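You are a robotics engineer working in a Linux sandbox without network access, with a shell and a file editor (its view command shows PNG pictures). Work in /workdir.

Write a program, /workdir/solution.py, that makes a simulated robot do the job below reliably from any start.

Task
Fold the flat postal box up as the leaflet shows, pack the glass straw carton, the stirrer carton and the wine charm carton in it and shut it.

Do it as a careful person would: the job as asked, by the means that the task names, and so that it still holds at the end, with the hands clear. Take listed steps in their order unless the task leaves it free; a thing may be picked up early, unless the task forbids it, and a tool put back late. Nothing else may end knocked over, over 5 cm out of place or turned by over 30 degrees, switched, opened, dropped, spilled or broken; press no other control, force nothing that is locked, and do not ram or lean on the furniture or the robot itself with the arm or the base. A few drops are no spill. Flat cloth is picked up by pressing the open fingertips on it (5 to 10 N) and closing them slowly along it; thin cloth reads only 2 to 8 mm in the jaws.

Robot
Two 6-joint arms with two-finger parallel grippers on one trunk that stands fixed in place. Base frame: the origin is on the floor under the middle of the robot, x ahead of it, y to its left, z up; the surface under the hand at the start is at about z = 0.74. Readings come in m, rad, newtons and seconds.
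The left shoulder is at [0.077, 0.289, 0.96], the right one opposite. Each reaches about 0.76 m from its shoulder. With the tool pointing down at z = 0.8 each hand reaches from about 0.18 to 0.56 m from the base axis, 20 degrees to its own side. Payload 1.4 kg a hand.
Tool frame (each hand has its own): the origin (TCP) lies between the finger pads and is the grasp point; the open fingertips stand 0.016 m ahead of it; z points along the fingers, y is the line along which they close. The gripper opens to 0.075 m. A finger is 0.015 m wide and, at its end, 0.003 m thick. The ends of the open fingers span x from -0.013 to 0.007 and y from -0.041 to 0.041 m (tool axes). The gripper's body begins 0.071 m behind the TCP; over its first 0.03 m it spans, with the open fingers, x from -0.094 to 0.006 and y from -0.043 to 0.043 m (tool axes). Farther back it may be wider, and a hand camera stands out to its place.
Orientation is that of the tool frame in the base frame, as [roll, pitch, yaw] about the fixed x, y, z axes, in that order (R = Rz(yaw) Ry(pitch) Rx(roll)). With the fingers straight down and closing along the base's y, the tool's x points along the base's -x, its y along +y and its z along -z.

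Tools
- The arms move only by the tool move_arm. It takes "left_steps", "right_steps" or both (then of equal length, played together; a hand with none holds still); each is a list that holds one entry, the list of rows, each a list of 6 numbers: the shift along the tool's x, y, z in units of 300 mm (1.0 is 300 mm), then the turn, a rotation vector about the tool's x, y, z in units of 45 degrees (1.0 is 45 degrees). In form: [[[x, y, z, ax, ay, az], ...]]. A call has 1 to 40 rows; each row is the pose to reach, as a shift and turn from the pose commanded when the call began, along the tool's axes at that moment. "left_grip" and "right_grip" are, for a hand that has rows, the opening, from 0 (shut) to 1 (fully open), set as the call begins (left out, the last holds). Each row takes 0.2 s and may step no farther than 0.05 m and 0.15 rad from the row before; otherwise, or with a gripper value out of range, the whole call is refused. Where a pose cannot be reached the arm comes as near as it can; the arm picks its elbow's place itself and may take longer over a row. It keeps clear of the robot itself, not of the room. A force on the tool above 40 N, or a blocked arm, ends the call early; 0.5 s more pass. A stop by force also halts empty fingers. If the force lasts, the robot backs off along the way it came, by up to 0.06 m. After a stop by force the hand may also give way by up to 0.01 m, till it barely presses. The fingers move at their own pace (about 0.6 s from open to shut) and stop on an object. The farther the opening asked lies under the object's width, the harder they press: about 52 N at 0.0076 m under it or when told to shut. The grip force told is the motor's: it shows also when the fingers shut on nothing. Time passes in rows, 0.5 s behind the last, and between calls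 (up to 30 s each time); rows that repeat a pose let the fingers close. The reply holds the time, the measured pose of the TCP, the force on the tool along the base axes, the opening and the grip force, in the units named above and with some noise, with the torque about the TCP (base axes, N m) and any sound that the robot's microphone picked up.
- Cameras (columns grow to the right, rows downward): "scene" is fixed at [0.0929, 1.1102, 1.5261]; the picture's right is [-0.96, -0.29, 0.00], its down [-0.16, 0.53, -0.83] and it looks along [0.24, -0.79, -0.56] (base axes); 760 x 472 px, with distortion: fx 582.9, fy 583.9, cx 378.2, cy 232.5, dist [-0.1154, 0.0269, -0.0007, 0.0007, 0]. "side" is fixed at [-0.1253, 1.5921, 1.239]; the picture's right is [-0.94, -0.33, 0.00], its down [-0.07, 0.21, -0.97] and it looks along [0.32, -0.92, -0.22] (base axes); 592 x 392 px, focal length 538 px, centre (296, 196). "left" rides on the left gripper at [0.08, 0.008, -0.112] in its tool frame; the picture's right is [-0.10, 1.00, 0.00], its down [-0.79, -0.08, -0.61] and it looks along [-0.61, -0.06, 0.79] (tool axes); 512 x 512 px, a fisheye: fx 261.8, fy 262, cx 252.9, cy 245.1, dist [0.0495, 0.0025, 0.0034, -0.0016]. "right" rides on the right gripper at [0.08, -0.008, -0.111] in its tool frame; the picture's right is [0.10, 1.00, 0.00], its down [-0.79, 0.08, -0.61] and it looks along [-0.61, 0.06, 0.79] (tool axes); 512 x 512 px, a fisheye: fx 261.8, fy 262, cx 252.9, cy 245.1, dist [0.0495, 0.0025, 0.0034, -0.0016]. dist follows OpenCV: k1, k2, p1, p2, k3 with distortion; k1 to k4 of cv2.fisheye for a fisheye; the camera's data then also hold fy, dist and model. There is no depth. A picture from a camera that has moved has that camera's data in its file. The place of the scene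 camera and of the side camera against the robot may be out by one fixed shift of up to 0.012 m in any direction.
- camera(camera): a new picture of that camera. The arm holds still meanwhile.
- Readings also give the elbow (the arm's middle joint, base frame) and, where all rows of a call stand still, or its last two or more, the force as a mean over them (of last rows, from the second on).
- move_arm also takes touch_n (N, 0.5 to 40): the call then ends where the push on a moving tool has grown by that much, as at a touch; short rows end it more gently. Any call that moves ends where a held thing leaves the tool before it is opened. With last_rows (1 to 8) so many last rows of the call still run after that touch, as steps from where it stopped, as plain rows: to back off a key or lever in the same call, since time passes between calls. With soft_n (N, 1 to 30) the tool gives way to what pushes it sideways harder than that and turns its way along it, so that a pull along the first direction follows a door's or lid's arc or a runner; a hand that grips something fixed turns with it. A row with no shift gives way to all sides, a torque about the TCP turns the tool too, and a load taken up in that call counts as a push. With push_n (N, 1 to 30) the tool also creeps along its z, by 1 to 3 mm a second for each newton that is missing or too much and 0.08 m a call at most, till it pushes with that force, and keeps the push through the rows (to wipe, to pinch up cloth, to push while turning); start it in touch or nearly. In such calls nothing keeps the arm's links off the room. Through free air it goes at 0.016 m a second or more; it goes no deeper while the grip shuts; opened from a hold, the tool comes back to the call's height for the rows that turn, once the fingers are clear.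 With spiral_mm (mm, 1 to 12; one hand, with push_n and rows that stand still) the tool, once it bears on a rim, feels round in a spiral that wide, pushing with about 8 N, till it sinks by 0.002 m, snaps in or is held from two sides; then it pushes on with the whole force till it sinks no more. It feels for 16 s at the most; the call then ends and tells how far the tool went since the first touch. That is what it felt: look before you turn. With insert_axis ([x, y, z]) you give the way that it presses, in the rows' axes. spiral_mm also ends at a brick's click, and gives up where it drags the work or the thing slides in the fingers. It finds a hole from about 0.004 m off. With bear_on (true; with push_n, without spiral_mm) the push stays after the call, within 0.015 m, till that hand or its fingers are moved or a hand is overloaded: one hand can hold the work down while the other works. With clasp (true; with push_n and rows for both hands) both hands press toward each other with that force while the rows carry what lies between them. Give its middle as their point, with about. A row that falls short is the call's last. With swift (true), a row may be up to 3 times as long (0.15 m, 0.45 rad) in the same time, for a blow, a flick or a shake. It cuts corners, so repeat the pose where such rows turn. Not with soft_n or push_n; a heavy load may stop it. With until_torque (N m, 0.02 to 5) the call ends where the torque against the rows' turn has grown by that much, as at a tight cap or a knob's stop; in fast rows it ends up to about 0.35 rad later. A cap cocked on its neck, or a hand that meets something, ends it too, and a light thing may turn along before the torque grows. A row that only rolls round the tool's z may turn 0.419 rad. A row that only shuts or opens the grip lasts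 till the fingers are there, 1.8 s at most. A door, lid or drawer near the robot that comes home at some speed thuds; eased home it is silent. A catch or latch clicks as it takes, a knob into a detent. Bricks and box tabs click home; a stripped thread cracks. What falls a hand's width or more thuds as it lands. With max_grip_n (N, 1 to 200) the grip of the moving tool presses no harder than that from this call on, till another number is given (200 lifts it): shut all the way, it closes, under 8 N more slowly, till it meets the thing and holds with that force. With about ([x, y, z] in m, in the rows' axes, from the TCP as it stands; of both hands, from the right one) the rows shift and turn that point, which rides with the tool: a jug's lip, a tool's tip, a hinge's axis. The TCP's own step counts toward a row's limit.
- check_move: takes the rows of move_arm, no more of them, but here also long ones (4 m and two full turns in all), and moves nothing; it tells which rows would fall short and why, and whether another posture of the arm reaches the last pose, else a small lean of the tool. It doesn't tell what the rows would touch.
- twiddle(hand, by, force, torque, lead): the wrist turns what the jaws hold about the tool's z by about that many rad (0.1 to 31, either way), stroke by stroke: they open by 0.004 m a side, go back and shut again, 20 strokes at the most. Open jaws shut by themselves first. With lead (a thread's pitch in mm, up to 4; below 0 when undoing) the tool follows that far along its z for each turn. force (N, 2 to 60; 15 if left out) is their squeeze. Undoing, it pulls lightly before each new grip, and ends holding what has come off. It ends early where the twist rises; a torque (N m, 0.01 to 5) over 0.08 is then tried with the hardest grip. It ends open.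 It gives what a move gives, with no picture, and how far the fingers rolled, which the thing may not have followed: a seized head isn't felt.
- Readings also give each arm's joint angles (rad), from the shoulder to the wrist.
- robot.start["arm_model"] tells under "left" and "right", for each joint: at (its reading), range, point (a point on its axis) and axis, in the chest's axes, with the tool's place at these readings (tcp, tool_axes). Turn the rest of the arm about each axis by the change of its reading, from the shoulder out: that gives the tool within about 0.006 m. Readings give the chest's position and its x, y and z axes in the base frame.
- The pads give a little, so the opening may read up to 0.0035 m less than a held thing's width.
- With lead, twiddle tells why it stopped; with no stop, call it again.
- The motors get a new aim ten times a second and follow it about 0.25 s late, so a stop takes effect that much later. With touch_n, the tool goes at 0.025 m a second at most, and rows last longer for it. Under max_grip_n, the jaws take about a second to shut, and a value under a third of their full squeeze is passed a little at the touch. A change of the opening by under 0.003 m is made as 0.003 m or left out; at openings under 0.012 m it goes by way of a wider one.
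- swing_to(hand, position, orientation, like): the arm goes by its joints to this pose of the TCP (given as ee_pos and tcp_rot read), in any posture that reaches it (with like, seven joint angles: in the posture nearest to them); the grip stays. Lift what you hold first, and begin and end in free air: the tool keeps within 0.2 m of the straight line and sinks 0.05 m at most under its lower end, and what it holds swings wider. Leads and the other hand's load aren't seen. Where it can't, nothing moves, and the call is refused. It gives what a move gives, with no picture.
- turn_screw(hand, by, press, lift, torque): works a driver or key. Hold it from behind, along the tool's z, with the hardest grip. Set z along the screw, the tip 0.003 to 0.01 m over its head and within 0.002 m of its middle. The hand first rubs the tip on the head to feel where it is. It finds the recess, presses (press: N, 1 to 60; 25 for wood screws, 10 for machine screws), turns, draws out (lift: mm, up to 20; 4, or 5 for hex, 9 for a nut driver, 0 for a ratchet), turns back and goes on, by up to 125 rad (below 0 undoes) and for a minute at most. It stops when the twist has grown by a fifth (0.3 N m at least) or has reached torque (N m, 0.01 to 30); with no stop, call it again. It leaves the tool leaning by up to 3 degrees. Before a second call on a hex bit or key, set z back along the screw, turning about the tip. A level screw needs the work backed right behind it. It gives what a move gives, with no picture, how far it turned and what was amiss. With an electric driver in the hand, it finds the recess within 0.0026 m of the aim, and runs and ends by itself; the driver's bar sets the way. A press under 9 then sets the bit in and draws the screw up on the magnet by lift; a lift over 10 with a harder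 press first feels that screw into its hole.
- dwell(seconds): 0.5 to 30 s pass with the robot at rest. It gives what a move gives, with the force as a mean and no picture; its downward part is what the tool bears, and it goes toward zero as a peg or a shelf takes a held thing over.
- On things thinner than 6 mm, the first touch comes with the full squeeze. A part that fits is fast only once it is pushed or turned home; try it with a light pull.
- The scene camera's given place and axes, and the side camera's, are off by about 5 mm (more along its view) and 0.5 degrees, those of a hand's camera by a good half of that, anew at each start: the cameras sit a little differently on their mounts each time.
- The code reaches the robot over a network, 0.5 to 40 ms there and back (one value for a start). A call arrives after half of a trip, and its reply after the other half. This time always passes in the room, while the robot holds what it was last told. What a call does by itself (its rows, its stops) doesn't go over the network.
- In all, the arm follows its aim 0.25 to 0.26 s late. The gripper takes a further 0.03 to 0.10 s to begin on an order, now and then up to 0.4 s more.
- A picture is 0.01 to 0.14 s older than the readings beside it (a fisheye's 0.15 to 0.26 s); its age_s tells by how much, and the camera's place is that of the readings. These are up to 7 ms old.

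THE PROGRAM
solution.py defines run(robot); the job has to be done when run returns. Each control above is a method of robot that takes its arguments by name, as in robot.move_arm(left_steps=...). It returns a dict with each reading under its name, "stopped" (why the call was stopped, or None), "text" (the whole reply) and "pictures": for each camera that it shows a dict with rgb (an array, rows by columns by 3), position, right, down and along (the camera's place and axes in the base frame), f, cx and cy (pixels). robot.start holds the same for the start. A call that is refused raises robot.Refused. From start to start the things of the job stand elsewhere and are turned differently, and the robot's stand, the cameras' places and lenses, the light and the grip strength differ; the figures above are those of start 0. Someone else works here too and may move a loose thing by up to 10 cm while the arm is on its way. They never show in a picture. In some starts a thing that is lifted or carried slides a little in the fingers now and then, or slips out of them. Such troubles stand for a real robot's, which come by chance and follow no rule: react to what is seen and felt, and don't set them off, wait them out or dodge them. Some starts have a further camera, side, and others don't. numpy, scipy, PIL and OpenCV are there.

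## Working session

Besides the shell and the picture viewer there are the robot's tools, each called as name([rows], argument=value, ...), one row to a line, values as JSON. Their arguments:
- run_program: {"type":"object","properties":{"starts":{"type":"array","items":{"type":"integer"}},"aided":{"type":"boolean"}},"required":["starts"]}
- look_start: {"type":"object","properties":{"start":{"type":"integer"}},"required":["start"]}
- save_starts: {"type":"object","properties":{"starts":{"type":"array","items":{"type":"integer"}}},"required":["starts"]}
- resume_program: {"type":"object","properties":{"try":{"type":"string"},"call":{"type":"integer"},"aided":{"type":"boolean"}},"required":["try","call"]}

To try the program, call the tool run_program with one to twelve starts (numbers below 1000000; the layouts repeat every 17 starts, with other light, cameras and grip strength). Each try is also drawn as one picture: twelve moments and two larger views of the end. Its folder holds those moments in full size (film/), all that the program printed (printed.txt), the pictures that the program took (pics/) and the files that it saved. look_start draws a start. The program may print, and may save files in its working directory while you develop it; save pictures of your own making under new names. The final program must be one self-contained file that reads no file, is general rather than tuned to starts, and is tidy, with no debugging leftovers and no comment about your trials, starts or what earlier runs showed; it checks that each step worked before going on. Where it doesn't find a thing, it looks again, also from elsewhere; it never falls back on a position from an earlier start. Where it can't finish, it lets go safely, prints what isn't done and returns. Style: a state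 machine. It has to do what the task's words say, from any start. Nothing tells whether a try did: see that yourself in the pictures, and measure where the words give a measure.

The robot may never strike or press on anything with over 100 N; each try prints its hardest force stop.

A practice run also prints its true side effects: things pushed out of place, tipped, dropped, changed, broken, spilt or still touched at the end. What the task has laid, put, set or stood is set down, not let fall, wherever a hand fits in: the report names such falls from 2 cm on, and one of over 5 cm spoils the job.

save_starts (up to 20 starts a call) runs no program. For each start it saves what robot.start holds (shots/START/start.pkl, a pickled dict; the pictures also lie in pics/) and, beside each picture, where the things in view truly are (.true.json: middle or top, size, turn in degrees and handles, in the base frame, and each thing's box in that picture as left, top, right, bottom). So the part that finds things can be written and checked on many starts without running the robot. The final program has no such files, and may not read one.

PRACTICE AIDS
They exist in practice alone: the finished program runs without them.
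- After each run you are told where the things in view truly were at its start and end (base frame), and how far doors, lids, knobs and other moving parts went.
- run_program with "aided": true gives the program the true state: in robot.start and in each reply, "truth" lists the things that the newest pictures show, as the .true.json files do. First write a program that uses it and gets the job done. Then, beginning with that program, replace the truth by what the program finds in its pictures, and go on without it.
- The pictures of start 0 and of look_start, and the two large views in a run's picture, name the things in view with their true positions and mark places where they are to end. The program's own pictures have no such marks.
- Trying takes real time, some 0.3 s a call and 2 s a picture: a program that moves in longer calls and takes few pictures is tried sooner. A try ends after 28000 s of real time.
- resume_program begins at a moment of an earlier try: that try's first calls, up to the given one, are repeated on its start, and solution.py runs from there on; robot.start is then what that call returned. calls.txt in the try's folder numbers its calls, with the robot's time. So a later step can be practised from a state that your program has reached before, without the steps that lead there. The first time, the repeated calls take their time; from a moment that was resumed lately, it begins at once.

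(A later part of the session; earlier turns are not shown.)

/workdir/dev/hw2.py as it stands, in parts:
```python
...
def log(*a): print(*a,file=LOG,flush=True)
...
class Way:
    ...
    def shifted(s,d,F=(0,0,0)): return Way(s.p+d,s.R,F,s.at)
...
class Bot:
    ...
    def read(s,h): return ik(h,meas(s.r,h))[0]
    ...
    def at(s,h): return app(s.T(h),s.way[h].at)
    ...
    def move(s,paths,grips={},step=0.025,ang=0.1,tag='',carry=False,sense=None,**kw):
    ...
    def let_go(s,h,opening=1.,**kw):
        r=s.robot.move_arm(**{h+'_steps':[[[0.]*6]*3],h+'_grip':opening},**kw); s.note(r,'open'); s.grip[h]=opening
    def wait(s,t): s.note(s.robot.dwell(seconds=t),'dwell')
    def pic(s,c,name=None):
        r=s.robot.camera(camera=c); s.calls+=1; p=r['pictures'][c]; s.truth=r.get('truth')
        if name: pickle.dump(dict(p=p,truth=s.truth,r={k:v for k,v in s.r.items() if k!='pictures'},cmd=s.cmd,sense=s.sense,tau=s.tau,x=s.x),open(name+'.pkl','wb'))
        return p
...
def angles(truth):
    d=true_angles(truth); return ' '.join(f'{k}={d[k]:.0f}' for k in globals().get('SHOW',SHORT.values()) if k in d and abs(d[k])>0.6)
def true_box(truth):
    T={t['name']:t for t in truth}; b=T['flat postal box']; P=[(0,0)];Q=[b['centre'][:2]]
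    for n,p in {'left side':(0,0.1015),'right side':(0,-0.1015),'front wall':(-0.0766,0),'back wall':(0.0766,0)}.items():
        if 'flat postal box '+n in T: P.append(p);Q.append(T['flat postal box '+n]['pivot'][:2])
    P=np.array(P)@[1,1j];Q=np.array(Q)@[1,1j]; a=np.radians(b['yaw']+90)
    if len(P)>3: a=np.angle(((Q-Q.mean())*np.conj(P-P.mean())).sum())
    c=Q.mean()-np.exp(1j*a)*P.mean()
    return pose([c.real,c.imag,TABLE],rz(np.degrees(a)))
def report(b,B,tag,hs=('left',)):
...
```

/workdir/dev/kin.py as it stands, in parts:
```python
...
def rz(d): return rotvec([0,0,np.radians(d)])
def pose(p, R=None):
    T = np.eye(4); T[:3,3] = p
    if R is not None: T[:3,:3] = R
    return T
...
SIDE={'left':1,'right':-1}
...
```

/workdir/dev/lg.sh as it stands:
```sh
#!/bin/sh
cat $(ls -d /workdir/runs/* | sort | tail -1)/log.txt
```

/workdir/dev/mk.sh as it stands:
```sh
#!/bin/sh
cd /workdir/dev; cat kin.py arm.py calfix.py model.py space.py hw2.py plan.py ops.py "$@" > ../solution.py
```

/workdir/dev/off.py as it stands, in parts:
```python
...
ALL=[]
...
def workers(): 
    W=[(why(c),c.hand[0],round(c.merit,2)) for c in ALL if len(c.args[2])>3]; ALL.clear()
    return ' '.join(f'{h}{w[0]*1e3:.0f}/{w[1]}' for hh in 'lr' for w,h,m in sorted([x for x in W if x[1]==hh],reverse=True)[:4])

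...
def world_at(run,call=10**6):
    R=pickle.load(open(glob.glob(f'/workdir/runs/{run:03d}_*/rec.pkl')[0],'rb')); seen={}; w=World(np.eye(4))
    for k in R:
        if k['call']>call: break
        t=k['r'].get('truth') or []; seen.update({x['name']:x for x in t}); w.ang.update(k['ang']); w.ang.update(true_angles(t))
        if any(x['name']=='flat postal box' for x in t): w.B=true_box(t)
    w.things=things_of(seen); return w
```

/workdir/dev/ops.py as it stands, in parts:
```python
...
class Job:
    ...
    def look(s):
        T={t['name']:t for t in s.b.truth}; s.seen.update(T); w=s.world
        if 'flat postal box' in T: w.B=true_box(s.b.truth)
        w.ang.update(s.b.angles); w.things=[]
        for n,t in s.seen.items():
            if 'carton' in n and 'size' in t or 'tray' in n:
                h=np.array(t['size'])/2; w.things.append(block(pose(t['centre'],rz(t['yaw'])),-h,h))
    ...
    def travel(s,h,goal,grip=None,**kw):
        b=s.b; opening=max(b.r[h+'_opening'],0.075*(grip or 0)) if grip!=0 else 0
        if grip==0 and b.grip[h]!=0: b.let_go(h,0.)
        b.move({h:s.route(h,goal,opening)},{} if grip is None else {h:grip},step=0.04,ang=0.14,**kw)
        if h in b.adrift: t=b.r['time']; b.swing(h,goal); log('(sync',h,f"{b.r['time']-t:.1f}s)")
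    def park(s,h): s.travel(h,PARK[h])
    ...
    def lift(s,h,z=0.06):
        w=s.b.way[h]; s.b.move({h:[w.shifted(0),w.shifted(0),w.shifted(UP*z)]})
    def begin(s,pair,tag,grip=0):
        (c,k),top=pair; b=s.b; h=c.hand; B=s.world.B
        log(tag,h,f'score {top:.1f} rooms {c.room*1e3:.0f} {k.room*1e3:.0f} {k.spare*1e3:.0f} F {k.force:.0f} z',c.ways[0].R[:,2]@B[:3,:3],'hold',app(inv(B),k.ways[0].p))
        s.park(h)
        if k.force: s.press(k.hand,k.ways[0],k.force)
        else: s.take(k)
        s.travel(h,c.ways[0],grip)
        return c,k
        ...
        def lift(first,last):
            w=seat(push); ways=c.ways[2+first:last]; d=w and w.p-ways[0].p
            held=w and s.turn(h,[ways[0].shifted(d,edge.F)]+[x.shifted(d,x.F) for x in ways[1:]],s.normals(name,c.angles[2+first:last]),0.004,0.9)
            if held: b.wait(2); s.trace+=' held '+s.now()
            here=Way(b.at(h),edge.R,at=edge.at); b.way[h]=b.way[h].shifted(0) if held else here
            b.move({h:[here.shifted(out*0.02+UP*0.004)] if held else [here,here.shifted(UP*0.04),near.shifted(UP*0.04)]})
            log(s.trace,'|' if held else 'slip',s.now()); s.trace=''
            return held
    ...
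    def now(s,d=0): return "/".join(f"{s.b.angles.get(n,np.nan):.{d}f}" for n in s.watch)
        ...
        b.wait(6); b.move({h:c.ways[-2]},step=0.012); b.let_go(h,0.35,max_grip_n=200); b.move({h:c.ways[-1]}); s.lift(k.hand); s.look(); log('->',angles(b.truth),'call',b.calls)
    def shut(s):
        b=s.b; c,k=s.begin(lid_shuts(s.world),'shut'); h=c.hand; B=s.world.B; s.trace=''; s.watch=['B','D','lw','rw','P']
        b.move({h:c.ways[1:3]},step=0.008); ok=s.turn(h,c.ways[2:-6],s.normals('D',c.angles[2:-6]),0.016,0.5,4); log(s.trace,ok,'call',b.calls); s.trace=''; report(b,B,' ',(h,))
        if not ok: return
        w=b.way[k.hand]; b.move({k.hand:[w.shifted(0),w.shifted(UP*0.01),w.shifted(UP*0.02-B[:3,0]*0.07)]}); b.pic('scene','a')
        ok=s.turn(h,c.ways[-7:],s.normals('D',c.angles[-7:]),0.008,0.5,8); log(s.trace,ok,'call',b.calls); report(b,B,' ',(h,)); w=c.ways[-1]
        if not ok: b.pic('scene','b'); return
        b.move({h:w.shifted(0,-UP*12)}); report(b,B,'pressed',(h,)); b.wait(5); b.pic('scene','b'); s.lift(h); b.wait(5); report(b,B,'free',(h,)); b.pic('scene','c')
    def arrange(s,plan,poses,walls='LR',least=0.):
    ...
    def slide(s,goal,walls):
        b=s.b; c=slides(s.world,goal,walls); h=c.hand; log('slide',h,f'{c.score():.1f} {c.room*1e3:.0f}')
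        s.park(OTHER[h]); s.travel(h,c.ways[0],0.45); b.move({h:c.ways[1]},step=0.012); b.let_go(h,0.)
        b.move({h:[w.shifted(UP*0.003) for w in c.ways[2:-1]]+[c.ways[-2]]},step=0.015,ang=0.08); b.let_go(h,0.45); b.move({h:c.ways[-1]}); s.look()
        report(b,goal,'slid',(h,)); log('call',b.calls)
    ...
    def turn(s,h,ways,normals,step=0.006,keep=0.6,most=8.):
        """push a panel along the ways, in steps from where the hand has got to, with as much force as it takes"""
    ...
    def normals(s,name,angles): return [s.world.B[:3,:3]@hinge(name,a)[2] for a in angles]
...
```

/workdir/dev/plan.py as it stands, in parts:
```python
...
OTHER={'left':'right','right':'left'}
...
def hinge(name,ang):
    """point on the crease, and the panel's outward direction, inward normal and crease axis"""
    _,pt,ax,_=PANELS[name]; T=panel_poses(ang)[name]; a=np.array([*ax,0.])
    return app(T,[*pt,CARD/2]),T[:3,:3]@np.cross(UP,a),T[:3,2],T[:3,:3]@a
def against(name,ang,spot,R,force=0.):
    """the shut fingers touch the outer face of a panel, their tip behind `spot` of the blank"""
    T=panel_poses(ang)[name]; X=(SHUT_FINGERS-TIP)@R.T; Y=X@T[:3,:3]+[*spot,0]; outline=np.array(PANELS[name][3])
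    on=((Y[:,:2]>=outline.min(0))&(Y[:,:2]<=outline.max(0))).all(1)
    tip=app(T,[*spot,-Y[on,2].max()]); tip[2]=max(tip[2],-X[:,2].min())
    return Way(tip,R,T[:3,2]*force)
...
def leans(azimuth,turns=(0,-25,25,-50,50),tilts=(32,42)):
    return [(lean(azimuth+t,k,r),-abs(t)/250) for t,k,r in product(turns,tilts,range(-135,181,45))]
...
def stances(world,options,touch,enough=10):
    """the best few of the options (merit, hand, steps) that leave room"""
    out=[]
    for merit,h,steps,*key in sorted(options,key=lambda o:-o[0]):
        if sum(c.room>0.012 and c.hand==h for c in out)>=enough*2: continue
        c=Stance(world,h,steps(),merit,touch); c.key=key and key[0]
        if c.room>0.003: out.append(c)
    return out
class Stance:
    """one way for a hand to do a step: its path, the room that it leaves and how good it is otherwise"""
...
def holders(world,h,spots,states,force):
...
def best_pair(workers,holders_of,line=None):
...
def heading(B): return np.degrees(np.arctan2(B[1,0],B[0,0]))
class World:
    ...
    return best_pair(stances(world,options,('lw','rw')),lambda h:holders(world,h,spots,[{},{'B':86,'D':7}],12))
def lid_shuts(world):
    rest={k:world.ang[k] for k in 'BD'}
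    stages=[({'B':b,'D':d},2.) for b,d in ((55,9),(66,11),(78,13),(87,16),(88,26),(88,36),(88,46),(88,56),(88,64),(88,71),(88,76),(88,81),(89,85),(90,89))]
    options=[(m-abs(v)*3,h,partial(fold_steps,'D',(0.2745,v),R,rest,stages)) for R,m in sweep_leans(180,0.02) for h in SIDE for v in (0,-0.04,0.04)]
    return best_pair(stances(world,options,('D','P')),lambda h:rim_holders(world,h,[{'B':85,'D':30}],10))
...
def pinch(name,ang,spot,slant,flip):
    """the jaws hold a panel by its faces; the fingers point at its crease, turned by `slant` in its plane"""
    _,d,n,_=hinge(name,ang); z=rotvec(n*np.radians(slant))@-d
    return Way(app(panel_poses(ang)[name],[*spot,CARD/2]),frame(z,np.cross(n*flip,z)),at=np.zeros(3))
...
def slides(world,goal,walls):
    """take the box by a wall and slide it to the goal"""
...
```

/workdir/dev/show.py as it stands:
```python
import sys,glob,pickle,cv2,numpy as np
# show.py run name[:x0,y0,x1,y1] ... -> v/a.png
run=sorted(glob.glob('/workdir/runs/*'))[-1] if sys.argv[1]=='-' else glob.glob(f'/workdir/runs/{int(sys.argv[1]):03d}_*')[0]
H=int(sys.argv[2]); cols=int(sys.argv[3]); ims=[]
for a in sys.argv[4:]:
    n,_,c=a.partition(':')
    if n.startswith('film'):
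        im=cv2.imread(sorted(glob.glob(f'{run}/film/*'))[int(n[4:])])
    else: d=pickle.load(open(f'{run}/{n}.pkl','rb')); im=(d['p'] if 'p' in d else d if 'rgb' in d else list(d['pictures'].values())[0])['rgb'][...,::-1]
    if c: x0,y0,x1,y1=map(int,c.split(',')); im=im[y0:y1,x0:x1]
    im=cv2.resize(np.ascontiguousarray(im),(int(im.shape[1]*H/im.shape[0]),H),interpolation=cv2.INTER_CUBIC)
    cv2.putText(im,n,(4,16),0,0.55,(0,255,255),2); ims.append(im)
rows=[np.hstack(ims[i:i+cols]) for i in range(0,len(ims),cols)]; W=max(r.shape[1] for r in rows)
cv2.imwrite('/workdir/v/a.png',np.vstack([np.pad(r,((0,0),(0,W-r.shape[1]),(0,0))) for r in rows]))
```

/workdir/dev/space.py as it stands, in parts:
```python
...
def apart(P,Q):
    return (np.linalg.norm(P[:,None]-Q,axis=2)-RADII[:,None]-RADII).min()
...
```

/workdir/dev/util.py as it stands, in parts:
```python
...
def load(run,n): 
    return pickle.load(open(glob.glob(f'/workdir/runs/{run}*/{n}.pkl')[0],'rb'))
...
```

```bash
ls -la /workdir/v | head -40; cd /workdir/dev; python3 show.py - 420 3 a:250,120,520,380 b:250,120,520,380 c:250,120,520,380; python3 - <<'EOF'
import pickle
R=pickle.load(open('/workdir/runs/056_start0/rec.pkl','rb'))
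print([(k['call'],k['r'].get('heard')) for k in R if k['r'].get('heard')])
for t in R[-1]['r']['truth']:
    if 'lid' in t['name'] or t['name'] in('flat postal box','flat postal box inside'): print(t)
EOF
```

```text
total 16872
drwxr-xr-x 2 agent agent    4096 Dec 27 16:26 .
drwxr-xr-x 8 agent agent    4096 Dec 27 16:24 ..
-rw-r--r-- 1 agent agent  730934 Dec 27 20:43 a.png
-rw-r--r-- 1 agent agent 4687296 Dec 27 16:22 all0.png
-rw-r--r-- 1 agent agent 4402787 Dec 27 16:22 all1.png
-rw-r--r-- 1 agent agent 1907431 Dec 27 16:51 b.png
-rw-r--r-- 1 agent agent  732880 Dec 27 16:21 box.png
-rw-r--r-- 1 agent agent  936427 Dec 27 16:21 leaf.png
-rw-r--r-- 1 agent agent 1102193 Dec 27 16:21 left.png
-rw-r--r-- 1 agent agent 2755468 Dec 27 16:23 ortho.png
[]
{'name': 'flat postal box', 'centre': [0.413, 0.112, 0.741], 'size': [0.203, 0.153, 0.003], 'yaw': -31.0, 'tilt': 0, 'foot_top_z': [0.74, 0.743]}
{'name': 'flat postal box inside', 'top': [0.414, 0.113, 0.743], 'size': [0.176, 0.116], 'yaw': -31.0}
{'name': 'flat postal box lid flap', 'centre': [0.387, 0.068, 0.838], 'handles': [[0.385, 0.065, 0.824]], 'moves': 'turns', 'axis': [0.86, -0.51, 0.0], 'pivot': [0.39, 0.073, 0.86], 'now': 102.6, 'shut_open': [90.0, 0.0]}
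{'name': 'flat postal box lid', 'centre': [0.422, 0.127, 0.827], 'moves': 'turns', 'axis': [0.86, -0.51, 0.0], 'pivot': [0.455, 0.182, 0.794], 'now': 68.2, 'shut_open': [90.0, 0.0]}
{'name': 'flat postal box left lid wing', 'centre': [0.336, 0.164, 0.811], 'handles': [[0.33, 0.146, 0.802]], 'moves': 'turns', 'axis': [-0.45, -0.77, 0.46], 'pivot': [0.339, 0.177, 0.827], 'now': 102.0, 'shut_open': [90.0, 0.0]}
{'name': 'flat postal box right lid wing', 'centre': [0.497, 0.069, 0.811], 'handles': [[0.485, 0.054, 0.802]], 'moves': 'turns', 'axis': [0.45, 0.77, -0.46], 'pivot': [0.506, 0.078, 0.827], 'now': 98.6, 'shut_open': [90.0, 0.0]}
```

View /workdir/v/a.png

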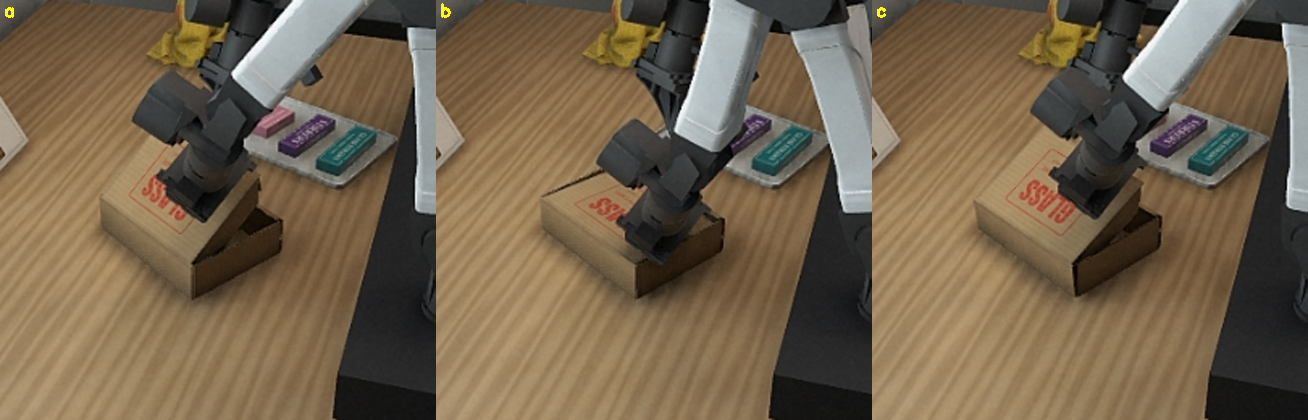

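View /workdir/v/leaf.png

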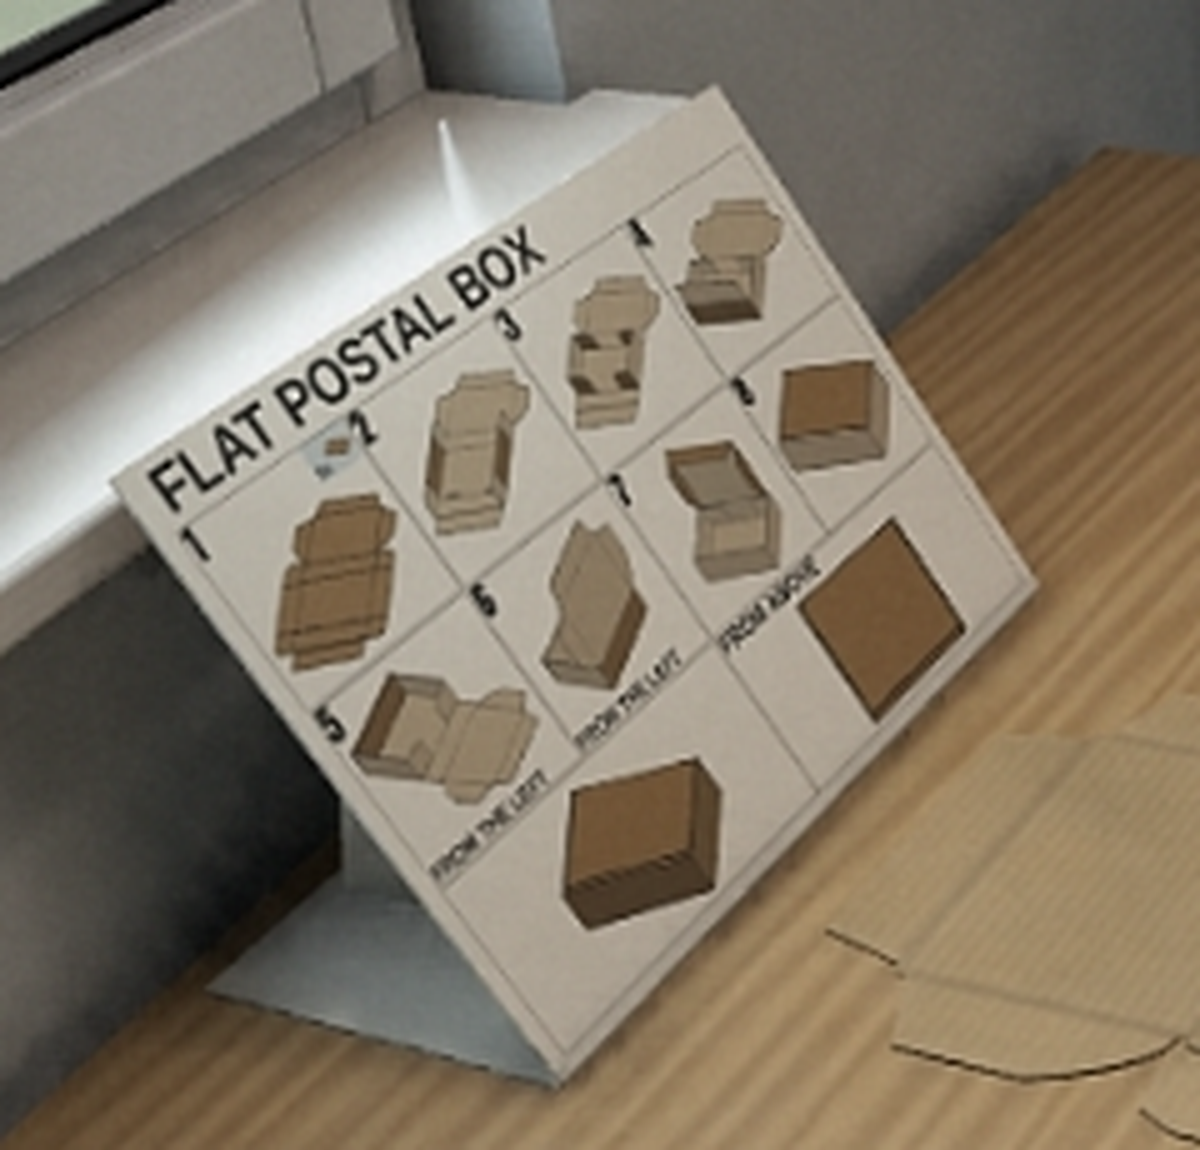

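```bash
cd /workdir/dev; python3 - <<'EOF'
s=open('plan.py').read()
s=s.replace("def lid_shuts(world):",'''def panel_sets(world,name,target):
    """pinch a wing or the flap and bend it back to an angle"""
    def steps(spot,slant,flip):
        first=pinch(name,world.ang,spot,slant,flip); last=pinch(name,{**world.ang,name:target},spot,slant,flip)
        yield first.shifted(-first.R[:,2]*0.045),0.03,{}
        yield first,0.03,{}
        yield last,0.003,{name:target}
        yield last,0.02,{name:target}
        yield last.shifted(-last.R[:,2]*0.045),0.02,{name:target}
    spots=[(0.308,v) for v in (0,-0.04,0.04)] if name=='P' else [(u,0.131 if name=='lw' else -0.131) for u in (0.2,0.215)]
    options=[(-abs(slant)/100,h,partial(steps,p,slant,flip)) for h in SIDE for p in spots for flip in (1,-1) for slant in (0,-20,20,-40,40)]
    spots=[((u,v),-abs(v)*3) for u in (-0.03,0) for v in (-0.05,0,0.05)]
    return best_pair(stances(world,options,(name,)),lambda h:holders(world,h,spots,[{}],10))
def lid_shuts(world):''')
open('plan.py','w').write(s)
s=open('ops.py').read()
s=s.replace("    def shut(s):",'''    def set_panel(s,name,target):
        b=s.b; c,k=s.begin(panel_sets(s.world,name,target),'set '+name,0.4); h=c.hand
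        b.move({h:c.ways[1]},step=0.012); b.let_go(h,0.,max_grip_n=200); b.move({h:c.ways[2]},step=0.005); b.wait(2); log(angles(b.truth))
        b.let_go(h,0.27); b.move({h:c.ways[-1]}); s.lift(k.hand); s.look(); log('->',angles(b.truth),'call',b.calls)
    def shut(s):''')
s=s.replace("s.lift(h); b.wait(5); report(b,B,'free',(h,)); b.pic('scene','c')","s.lift(h,0.12); report(b,B,'lifted',(h,)); b.wait(10); report(b,B,'free',(h,)); b.pic('scene','c')")
s=s.replace("s.watch=['B','D','lw','rw','P']","s.watch=['B','D','lw','rw']")
s=s.replace("c.ways[2:-6],s.normals('D',c.angles[2:-6]),0.016,0.5,4)","c.ways[2:-6],s.normals('D',c.angles[2:-6]),0.016,0.5,8)")
open('ops.py','w').write(s)
EOF
cat > e1.py <<'EOF'
START='0'; RESUME=(55,589); SHOW=('T','L','R','lb','rb','B','D','lw','rw','P')
def experiment(b):
    j=Job(b); j.look(); w=j.world; w.ang['rf']=90
    j.set_panel('lw',76); j.set_panel('rw',76)
    j.shut()
EOF
./mk.sh e1.py; cat > t12.py <<'EOF'
from off import *
w=world_at(55,589); w.ang.update(rf=90,lf=90)
for n in ('lw','rw','P'):
    p,s=panel_sets(w,n,76); print(f' | {n} {p[0].hand[0] if p else "-"} {s:.1f} {p[0].room*1e3 if p else 0:.0f} {workers() if s<0 else ""}'); ALL.clear()
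EOF
python3 t12.py
```

```text
 | lw l 1.7 18 
 | rw - -99.0 0 l-56/ik4:Jreach l-58/ik4:Jreach l-58/ik4:Jreach l-59/ik4:Jreach r-13/R2:b41 r-13/R2:b41 r-26/ik2:Jreach r-37/ik2:Jreach
 | P l 1.6 19 
```

```bash
cd /workdir/dev; cat > t12.py <<'EOF'
from off import *
w0=world_at(55,589); w0.ang.update(rf=90,lf=90)
for x,y,a in [(0.40,0.10,75),(0.40,0.10,90),(0.42,0.10,110),(0.42,0.12,130)]:
    w=World(pose([x,y,TABLE],rz(a)),w0.ang,w0.things); o=f'{x} {y} {a}'
    for n in ('lw','rw','P'):
        p,s=panel_sets(w,n,76); o+=f' | {n} {p[0].hand[0] if p else "-"} {s:.1f} {p[0].room*1e3 if p else 0:.0f}'; ALL.clear()
    print(o,lid_shuts(w)[1],slides(w0,w.B,'LR').room)
EOF
python3 t12.py
```

```text
0.4 0.1 75 | lw l 1.2 13 | rw - -99.0 0 | P l 1.5 19 1.8233450422104507 0.024539595855236015
0.4 0.1 90 | lw l 1.3 18 | rw - -99.0 0 | P l 1.2 18 1.8865001274212743 0.024539595855235904
0.42 0.1 110 | lw l 1.2 18 | rw - -99.0 0 | P l 0.8 18 1.9912575395605838 0.024539595855235904
0.42 0.12 130 | lw l 1.1 18 | rw l 1.3 19 | P r -6.6 15 1.9912575395605892 0.024539595855235904
```

```bash
cd /workdir/dev; cat > e1.py <<'EOF'
START='0'; RESUME=(55,589); SHOW=('T','L','R','lb','rb','B','D','lw','rw','P')
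def experiment(b):
    j=Job(b); j.look(); w=j.world; w.ang['rf']=90
    j.slide(pose([0.43,0.12,TABLE],rz(130)),'LR')
    j.set_panel('lw',76); j.set_panel('rw',76)
    j.shut()
EOF
./mk.sh e1.py
```

```text
(no output)
```

resume_program(try="055_start0", call=589, aided=true)

```text
start 0: the program ran to its end; ended at 1119 s after 0 calls; force stops 0; side effects: none; picture: runs/057_start0/film.png
truly, at the start (base frame, m): flat postal box middle [0.393, 0.166, 0.741], turned -92.0 degrees; glass straw carton middle [0.25, -0.158, 0.753], turned 71.0 degrees; flat postal box inside top [0.395, 0.166, 0.743], turned -92.0 degrees; stirrer carton middle [0.319, -0.185, 0.753], turned 68.0 degrees; wine charm carton middle [0.387, -0.213, 0.754], turned 65.0 degrees; white order tray middle [0.319, -0.185, 0.746], turned 68.0 degrees; flat postal box front wall middle [0.29, 0.169, 0.741], turned to -0.0 degrees (shut 90.0, open 0.0); flat postal box wall top middle [0.26, 0.17, 0.741], turned to -0.0 degrees (shut 90.0, open 0.0); flat postal box right front ear middle [0.287, 0.041, 0.741], turned to -0.0 degrees (shut 90.0, open 0.0); flat postal box inner wall middle [0.231, 0.171, 0.741], turned to 0.0 degrees (shut 90.0, open 0.0); flat postal box right side middle [0.39, 0.038, 0.741], turned to 0.0 degrees (shut 90.0, open 0.0); flat postal box left front ear middle [0.295, 0.297, 0.741], turned to -0.0 degrees (shut 90.0, open 0.0); flat postal box back wall middle [0.497, 0.162, 0.741], turned to -0.0 degrees (shut 90.0, open 0.0); flat postal box left side middle [0.397, 0.294, 0.741], turned to 0.0 degrees (shut 90.0, open 0.0); flat postal box right back ear middle [0.492, 0.035, 0.741], turned to 0.0 degrees (shut 90.0, open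 0.0); flat postal box left back ear middle [0.5, 0.29, 0.741], turned to 0.0 degrees (shut 90.0, open 0.0)
truly, at the end (base frame, m): flat postal box middle [0.421, 0.117, 0.741], turned -34.0 degrees; glass straw carton middle [0.25, -0.158, 0.753], turned 71.0 degrees; flat postal box inside top [0.422, 0.119, 0.743], turned -34.0 degrees; stirrer carton middle [0.319, -0.185, 0.753], turned 68.0 degrees; wine charm carton middle [0.387, -0.213, 0.754], turned 65.0 degrees; flat postal box left side middle [0.336, 0.174, 0.768], turned to 89.2 degrees (shut 90.0, open 0.0); flat postal box right lid wing middle [0.588, 0.198, 0.841], turned to 98.6 degrees (shut 90.0, open 0.0); flat postal box wall top middle [0.38, 0.056, 0.795], turned to 79.7 degrees (shut 90.0, open 0.0); flat postal box inner wall middle [0.382, 0.059, 0.77], turned to 99.4 degrees (shut 90.0, open 0.0); flat postal box left back ear middle [0.401, 0.217, 0.768], turned to 92.7 degrees (shut 90.0, open 0.0); flat postal box front wall middle [0.379, 0.054, 0.768], turned to 89.6 degrees (shut 90.0, open 0.0); flat postal box lid middle [0.516, 0.259, 0.823], turned to 0.1 degrees (shut 90.0, open 0.0); flat postal box back wall middle [0.475, 0.198, 0.759], turned to 41.0 degrees (shut 90.0, open 0.0); flat postal box right back ear middle [0.521, 0.137, 0.768], turned to 93.2 degrees (shut 90.0, open 0.0); flat postal box lid flap middle [0.536, 0.289, 0.884], turned to 102.4 degrees (shut 90.0, open 0.0); flat postal box right side middle [0.506, 0.061, 0.768], turned to 89.7 degrees (shut 90.0, open 0.0)
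truly, parts that move: flat postal box front wall turns from 90 (shut) to 0 (open) degrees: -0 at the start, -0 to 89.6 on the way, 89.6 at the end; flat postal box wall top turns from 90 (shut) to 0 (open) degrees: -0 at the start, -0 to 79.7 on the way, 79.7 at the end; flat postal box right front ear turns from 90 (shut) to 0 (open) degrees: -0 at the start, -0 to -0 on the way, -0 at the end; flat postal box inner wall turns from 90 (shut) to 0 (open) degrees: 0 at the start, 0 to 99.4 on the way, 99.4 at the end; flat postal box right side turns from 90 (shut) to 0 (open) degrees: 0 at the start, 0 to 89.7 on the way, 89.7 at the end; flat postal box left front ear turns from 90 (shut) to 0 (open) degrees: -0 at the start, -0 to -0 on the way, -0 at the end; flat postal box back wall turns from 90 (shut) to 0 (open) degrees: -0 at the start, -0 to 41 on the way, 41 at the end; flat postal box left side turns from 90 (shut) to 0 (open) degrees: 0 at the start, 0 to 89.2 on the way, 89.2 at the end
```

```bash
cd /workdir/dev; ./lg.sh
```

```text
slide left 1.0 25
HALT no free way for the right arm [(np.float64(0.011306388545592311), array([0.3781, 0.1473, 0.8046])), (np.float64(0.11354142140331491), array([ 0.3335, -0.2185,  0.972 ]))]
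calls 589
```

```bash
cd /workdir/dev; sed -i "s/    j.slide(pose/    j.park('left'); j.slide(pose/" e1.py; ./mk.sh e1.py
```

```text
(no output)
```

resume_program(try="055_start0", call=589, aided=true)

```text
start 0: the program ran to its end; ended at 1230 s after 57 calls; force stops 0; side effects: postal box roll is still touched; postal box lid is still touched; picture: runs/058_start0/film.png
truly, at the start (base frame, m): flat postal box middle [0.393, 0.166, 0.741], turned -92.0 degrees; glass straw carton middle [0.25, -0.158, 0.753], turned 71.0 degrees; flat postal box inside top [0.395, 0.166, 0.743], turned -92.0 degrees; stirrer carton middle [0.319, -0.185, 0.753], turned 68.0 degrees; wine charm carton middle [0.387, -0.213, 0.754], turned 65.0 degrees; white order tray middle [0.319, -0.185, 0.746], turned 68.0 degrees; flat postal box front wall middle [0.29, 0.169, 0.741], turned to -0.0 degrees (shut 90.0, open 0.0); flat postal box wall top middle [0.26, 0.17, 0.741], turned to -0.0 degrees (shut 90.0, open 0.0); flat postal box right front ear middle [0.287, 0.041, 0.741], turned to -0.0 degrees (shut 90.0, open 0.0); flat postal box inner wall middle [0.231, 0.171, 0.741], turned to 0.0 degrees (shut 90.0, open 0.0); flat postal box right side middle [0.39, 0.038, 0.741], turned to 0.0 degrees (shut 90.0, open 0.0); flat postal box left front ear middle [0.295, 0.297, 0.741], turned to -0.0 degrees (shut 90.0, open 0.0); flat postal box back wall middle [0.497, 0.162, 0.741], turned to -0.0 degrees (shut 90.0, open 0.0); flat postal box left side middle [0.397, 0.294, 0.741], turned to 0.0 degrees (shut 90.0, open 0.0); flat postal box right back ear middle [0.492, 0.035, 0.741], turned to 0.0 degrees (shut 90.0, open 0.0); flat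 postal box left back ear middle [0.5, 0.29, 0.741], turned to 0.0 degrees (shut 90.0, open 0.0)
truly, at the end (base frame, m): flat postal box middle [0.433, 0.119, 0.768], turned 40.0 degrees; glass straw carton middle [0.25, -0.158, 0.753], turned 71.0 degrees; flat postal box inside top [0.433, 0.12, 0.77], turned 40.0 degrees; stirrer carton middle [0.319, -0.185, 0.753], turned 68.0 degrees; wine charm carton middle [0.387, -0.213, 0.754], turned 65.0 degrees; flat postal box lid middle [0.44, 0.111, 0.88], turned to 39.8 degrees (shut 90.0, open 0.0); flat postal box left front ear middle [0.428, 0.013, 0.768], turned to 90.0 degrees (shut 90.0, open 0.0); flat postal box lid flap middle [0.484, 0.058, 0.893], turned to 102.4 degrees (shut 90.0, open 0.0); flat postal box wall top middle [0.489, 0.052, 0.793], turned to 79.3 degrees (shut 90.0, open 0.0); flat postal box inner wall middle [0.481, 0.062, 0.77], turned to 99.8 degrees (shut 90.0, open 0.0); flat postal box front wall middle [0.485, 0.057, 0.766], turned to 90.4 degrees (shut 90.0, open 0.0); flat postal box left side middle [0.361, 0.046, 0.793], turned to 89.2 degrees (shut 90.0, open 0.0); flat postal box left lid wing middle [0.372, 0.038, 0.863], turned to 83.7 degrees (shut 90.0, open 0.0); flat postal box right lid wing middle [0.525, 0.166, 0.864], turned to 80.8 degrees (shut 90.0, open 0.0); flat postal box back wall middle [0.393, 0.166, 0.82], turned to 90.6 degrees (shut 90.0, open 0.0); flat postal box left back ear middle [0.341, 0.116, 0.819], turned to 93.1 degrees (shut 90.0, open 0.0)
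truly, parts that move: flat postal box front wall turns from 90 (shut) to 0 (open) degrees: -0 at the start, -0 to 90.4 on the way, 90.4 at the end; flat postal box wall top turns from 90 (shut) to 0 (open) degrees: -0 at the start, -0 to 79.7 on the way, 79.3 at the end; flat postal box right front ear turns from 90 (shut) to 0 (open) degrees: -0 at the start, -0 to -0 on the way, -0 at the end; flat postal box inner wall turns from 90 (shut) to 0 (open) degrees: 0 at the start, 0 to 99.8 on the way, 99.8 at the end; flat postal box right side turns from 90 (shut) to 0 (open) degrees: 0 at the start, 0 to 89.7 on the way, 89.7 at the end; flat postal box left front ear turns from 90 (shut) to 0 (open) degrees: -0 at the start, -0 to 90 on the way, 90 at the end; flat postal box back wall turns from 90 (shut) to 0 (open) degrees: -0 at the start, -0 to 90.6 on the way, 90.6 at the end; flat postal box left side turns from 90 (shut) to 0 (open) degrees: 0 at the start, 0 to 89.3 on the way, 89.2 at the end
```

```bash
cd /workdir/dev; ./lg.sh
```

```text
(sync left 0.7s)
slide left 1.0 25
(sync right 0.7s)
slid t=1146 | l (-0 102 86) e(-0 -1 -2) F(-0 0 -0) g34 | box 2 -1 1 0 0 T=80 L=89 R=90 lb=93 rb=93 B=40 lw=102 P=102
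call 599
set lw left score 1.2 rooms 18 21 21 F 10 z [-0.0039  0.1593 -0.9872] hold [0.    0.05  0.001]
T=80 L=89 R=90 lb=93 rb=93 B=41 D=-1 lw=76 P=102
-> T=80 L=89 R=90 lb=93 rb=93 B=41 D=-1 lw=82 P=102 call 610
set rw left score 1.3 rooms 19 21 46 F 10 z [-0.0055 -0.1146 -0.9934] hold [-0.03   0.05   0.001]
T=80 L=89 R=90 lb=93 rb=93 B=40 rw=76 P=102
-> T=80 L=89 R=90 lb=93 rb=93 B=40 rw=81 P=102 call 621
shut left score 2.0 rooms 19 31 30 F 10 z [-0.6691  0.     -0.7431] hold [-0.0725  0.06    0.057 ]
 40/0/83/81(-0,1;0.0) 45/0/83/81(2,2;0.0) 50/0/83/81(2,2;-0.3) 55/1/83/81(2,2;-0.6) 60/2/83/81(3,1;-1.0) 65/2/83/81(1,1;-1.5) 69/3/83/81(-2,1;-1.6) 74/3/83/81(-0,3;-1.3) 78/4/83/81(-1,3;-1.3) 82/5/83/81(-1,4;-1.1) 87/5/83/81(0,4;-0.9) 90/7/83/81(-0,4;-0.9) 90/12/83/81(0,5;-0.9) 91/16/83/81(-1,7;-1.0) 91/22/83/81(0,7;-0.4) 91/30/83/81(1,7;-0.5) 91/38/83/81(-1,7;-1.4) 91/40/84/81(-6,8;-0.6) 91/40/84/81(-6,26;1.9) False call 646
  t=1230 | l (-42 1 154) e(-12 -0 19) F(-2 -1 -6) g0 | box -5 -1 28 -1 21 T=79 L=89 lb=93 rb=94 B=91 D=40 lw=84 rw=81 P=102
calls 646
```

```bash
cd /workdir/dev; python3 - <<'EOF'
s=open('plan.py').read()
s=s.replace("def lid_shuts(world):",'''TUCK=((56,34),(64,38),(72,42),(80,46),(87,50),(91,55),(91,61),(91,67),(91,71))
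def wing_squeezes(world):
    """both hands press the wings in and carry the lid down between them"""
    def steps(name,R):
        s=1 if name=='lw' else -1; spot=(0.238,s*0.121); rest={k:world.ang[k] for k in ('B','D',name)}; out=np.array([0,s,0.])
        first=against(name,rest,spot,R)
        yield first.shifted(out*0.03+UP*0.03),0,{}
        yield first.shifted(out*0.015),0,{}
        yield first,0,{}
        for ang in [{**rest,name:a} for a in (rest[name]+15,103)]+[{'B':b,'D':d,name:103} for b,d in TUCK]:
            w=against(name,ang,spot,R); yield w.shifted(0,-out*7-hinge('B',ang)[1]*1.7*(ang['D']!=rest['D'])),0,ang
        yield w.shifted(out*0.03+UP*0.02),0,{**ang,name:88}
    def hand(name,h):
        options=[(m,h,partial(steps,name,R)) for R,m in leans(-90 if name=='lw' else 90,(0,-25,25,-50,50),(25,35,45))]
        return sorted(stances(world,options,(name,)),key=Stance.score,reverse=True)[:8]
    pairs=[(a,c) for h in SIDE for a,c in product(hand('lw',h),hand('rw',OTHER[h]))]
    if not pairs: return None,-99
    def score(p):
        p[1].spare=min(apart(P,Q) for P,Q in zip(p[0].balls,p[1].balls))-0.02
        return p[0].score()+p[1].score(p[1].spare)
    pick=max(pairs,key=score); return pick,score(pick)
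def lid_shuts(world):''')
open('plan.py','w').write(s)
s=open('ops.py').read()
s=s.replace("    def shut(s):",'''    def bend_lid(s):
        b=s.b; c,k=s.begin(lid_shuts(s.world),'bend'); h=c.hand; B=s.world.B; s.trace=''; s.watch=['B','D']; n=[a.get('D',0)<=36 for a in c.angles].index(False)
        b.move({h:c.ways[1:3]},step=0.008); ok=s.turn(h,c.ways[2:n],s.normals('D',c.angles[2:n]),0.02,0.5,3); log(s.trace,ok); b.wait(8)
        b.move({h:[w.shifted(0) for w in c.ways[n-2:1:-1]]+[c.ways[0]]}); s.lift(k.hand); s.look(); log('->',angles(b.truth),'call',b.calls); s.park(h); s.park(k.hand)
    def squeeze(s):
        b=s.b; pair,top=wing_squeezes(s.world); B=s.world.B; log('squeeze',top,[(c.hand,c.room,c.ways[0].R[:,2]@B[:3,:3]) for c in pair])
        for c in pair: s.travel(c.hand,c.ways[0],0)
        b.move({c.hand:c.ways[1:3] for c in pair},step=0.008); report(b,B,'touch',SIDE); ahead={h:np.zeros(3) for h in SIDE}
        for i in range(3,len(pair[0].ways)-1):
            for k in range(3):
                b.move({c.hand:c.ways[i].shifted(ahead[c.hand],c.ways[i].F) for c in pair},step=0.008); e={c.hand:b.at(c.hand)-c.ways[i].p for c in pair}
                ii=lambda v:' '.join(f'{x:.0f}' for x in v@B[:3,:3]*1e3); s.watch=['B','D','lw','rw']; box=true_box(b.truth) if any(t['name']=='flat postal box' for t in b.truth) else B
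                log(i,' | '.join(f'{ii(e[h])} ; {ii(ahead[h])}' for h in SIDE),'|',s.now(),'box',ii(box[:3,3]-B[:3,3]),f'{heading(box)-heading(B):.0f}')
                for h in SIDE: ahead[h]=np.clip(ahead[h]-0.7*e[h],-0.02,0.02)
                if max(map(np.linalg.norm,e.values()))<0.004: break
        log('call',b.calls); b.pic('scene','a'); b.move({c.hand:[c.ways[-2].shifted(0),c.ways[-1]] for c in pair},step=0.01); report(b,B,'free',()); b.wait(8); report(b,B,'free',()); s.look(); b.pic('scene','b'); log('call',b.calls)
    def shut(s):''')
open('ops.py','w').write(s)
EOF
cat > t12.py <<'EOF'
from off import *
import time
w0=world_at(58,599); w0.ang.update(rf=90,lf=90,lw=70,rw=70,B=50,D=18)
for x,y,a in [(0.43,0.12,130),(0.45,0.12,150),(0.47,0.12,180),(0.42,0.12,180),(0.42,0.12,90),(0.36,0.12,40),(0.33,0.12,0),(0.33,0.15,-30),(0.45,0.15,-150)]:
    w=World(pose([x,y,TABLE],rz(a)),w0.ang,w0.things); t=time.time()
    p,s=wing_squeezes(w); print(x,y,a,f'{s:.1f}',p and [(c.hand,round(c.room*1e3)) for c in p],workers() if s<0 else '',f'{time.time()-t:.0f}s'); ALL.clear()
EOF
python3 t12.py
```

```text
0.43 0.12 130 0.8 [('right', 13), ('left', 8)]  2s
0.45 0.12 150 1.1 [('right', 13), ('left', 11)]  2s
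0.47 0.12 180 1.3 [('right', 13), ('left', 13)]  2s
0.42 0.12 180 1.3 [('right', 13), ('left', 13)]  2s
0.42 0.12 90 -99.0 None l12/L13:b1 l12/D13:b6 l10/D13:b12 l10/D13:b12 r9/D13:b5 r4/D13:b8 r1/slab14 r-1/ik0:Jreach 6s
0.36 0.12 40 -99.0 None l11/D6:b5 l11/D9:b13 l11/D7:b5 l9/slab14 r-0/ik0:Jreach r-6/ik0:Jreach r-20/ik14:J6 r-23/ik14:J6 5s
0.33 0.12 0 1.2 [('left', 12), ('right', 12)]  2s
0.33 0.15 -30 0.9 [('left', 11), ('right', 11)]  2s
0.45 0.15 -150 1.0 [('right', 11), ('left', 13)]  2s
```

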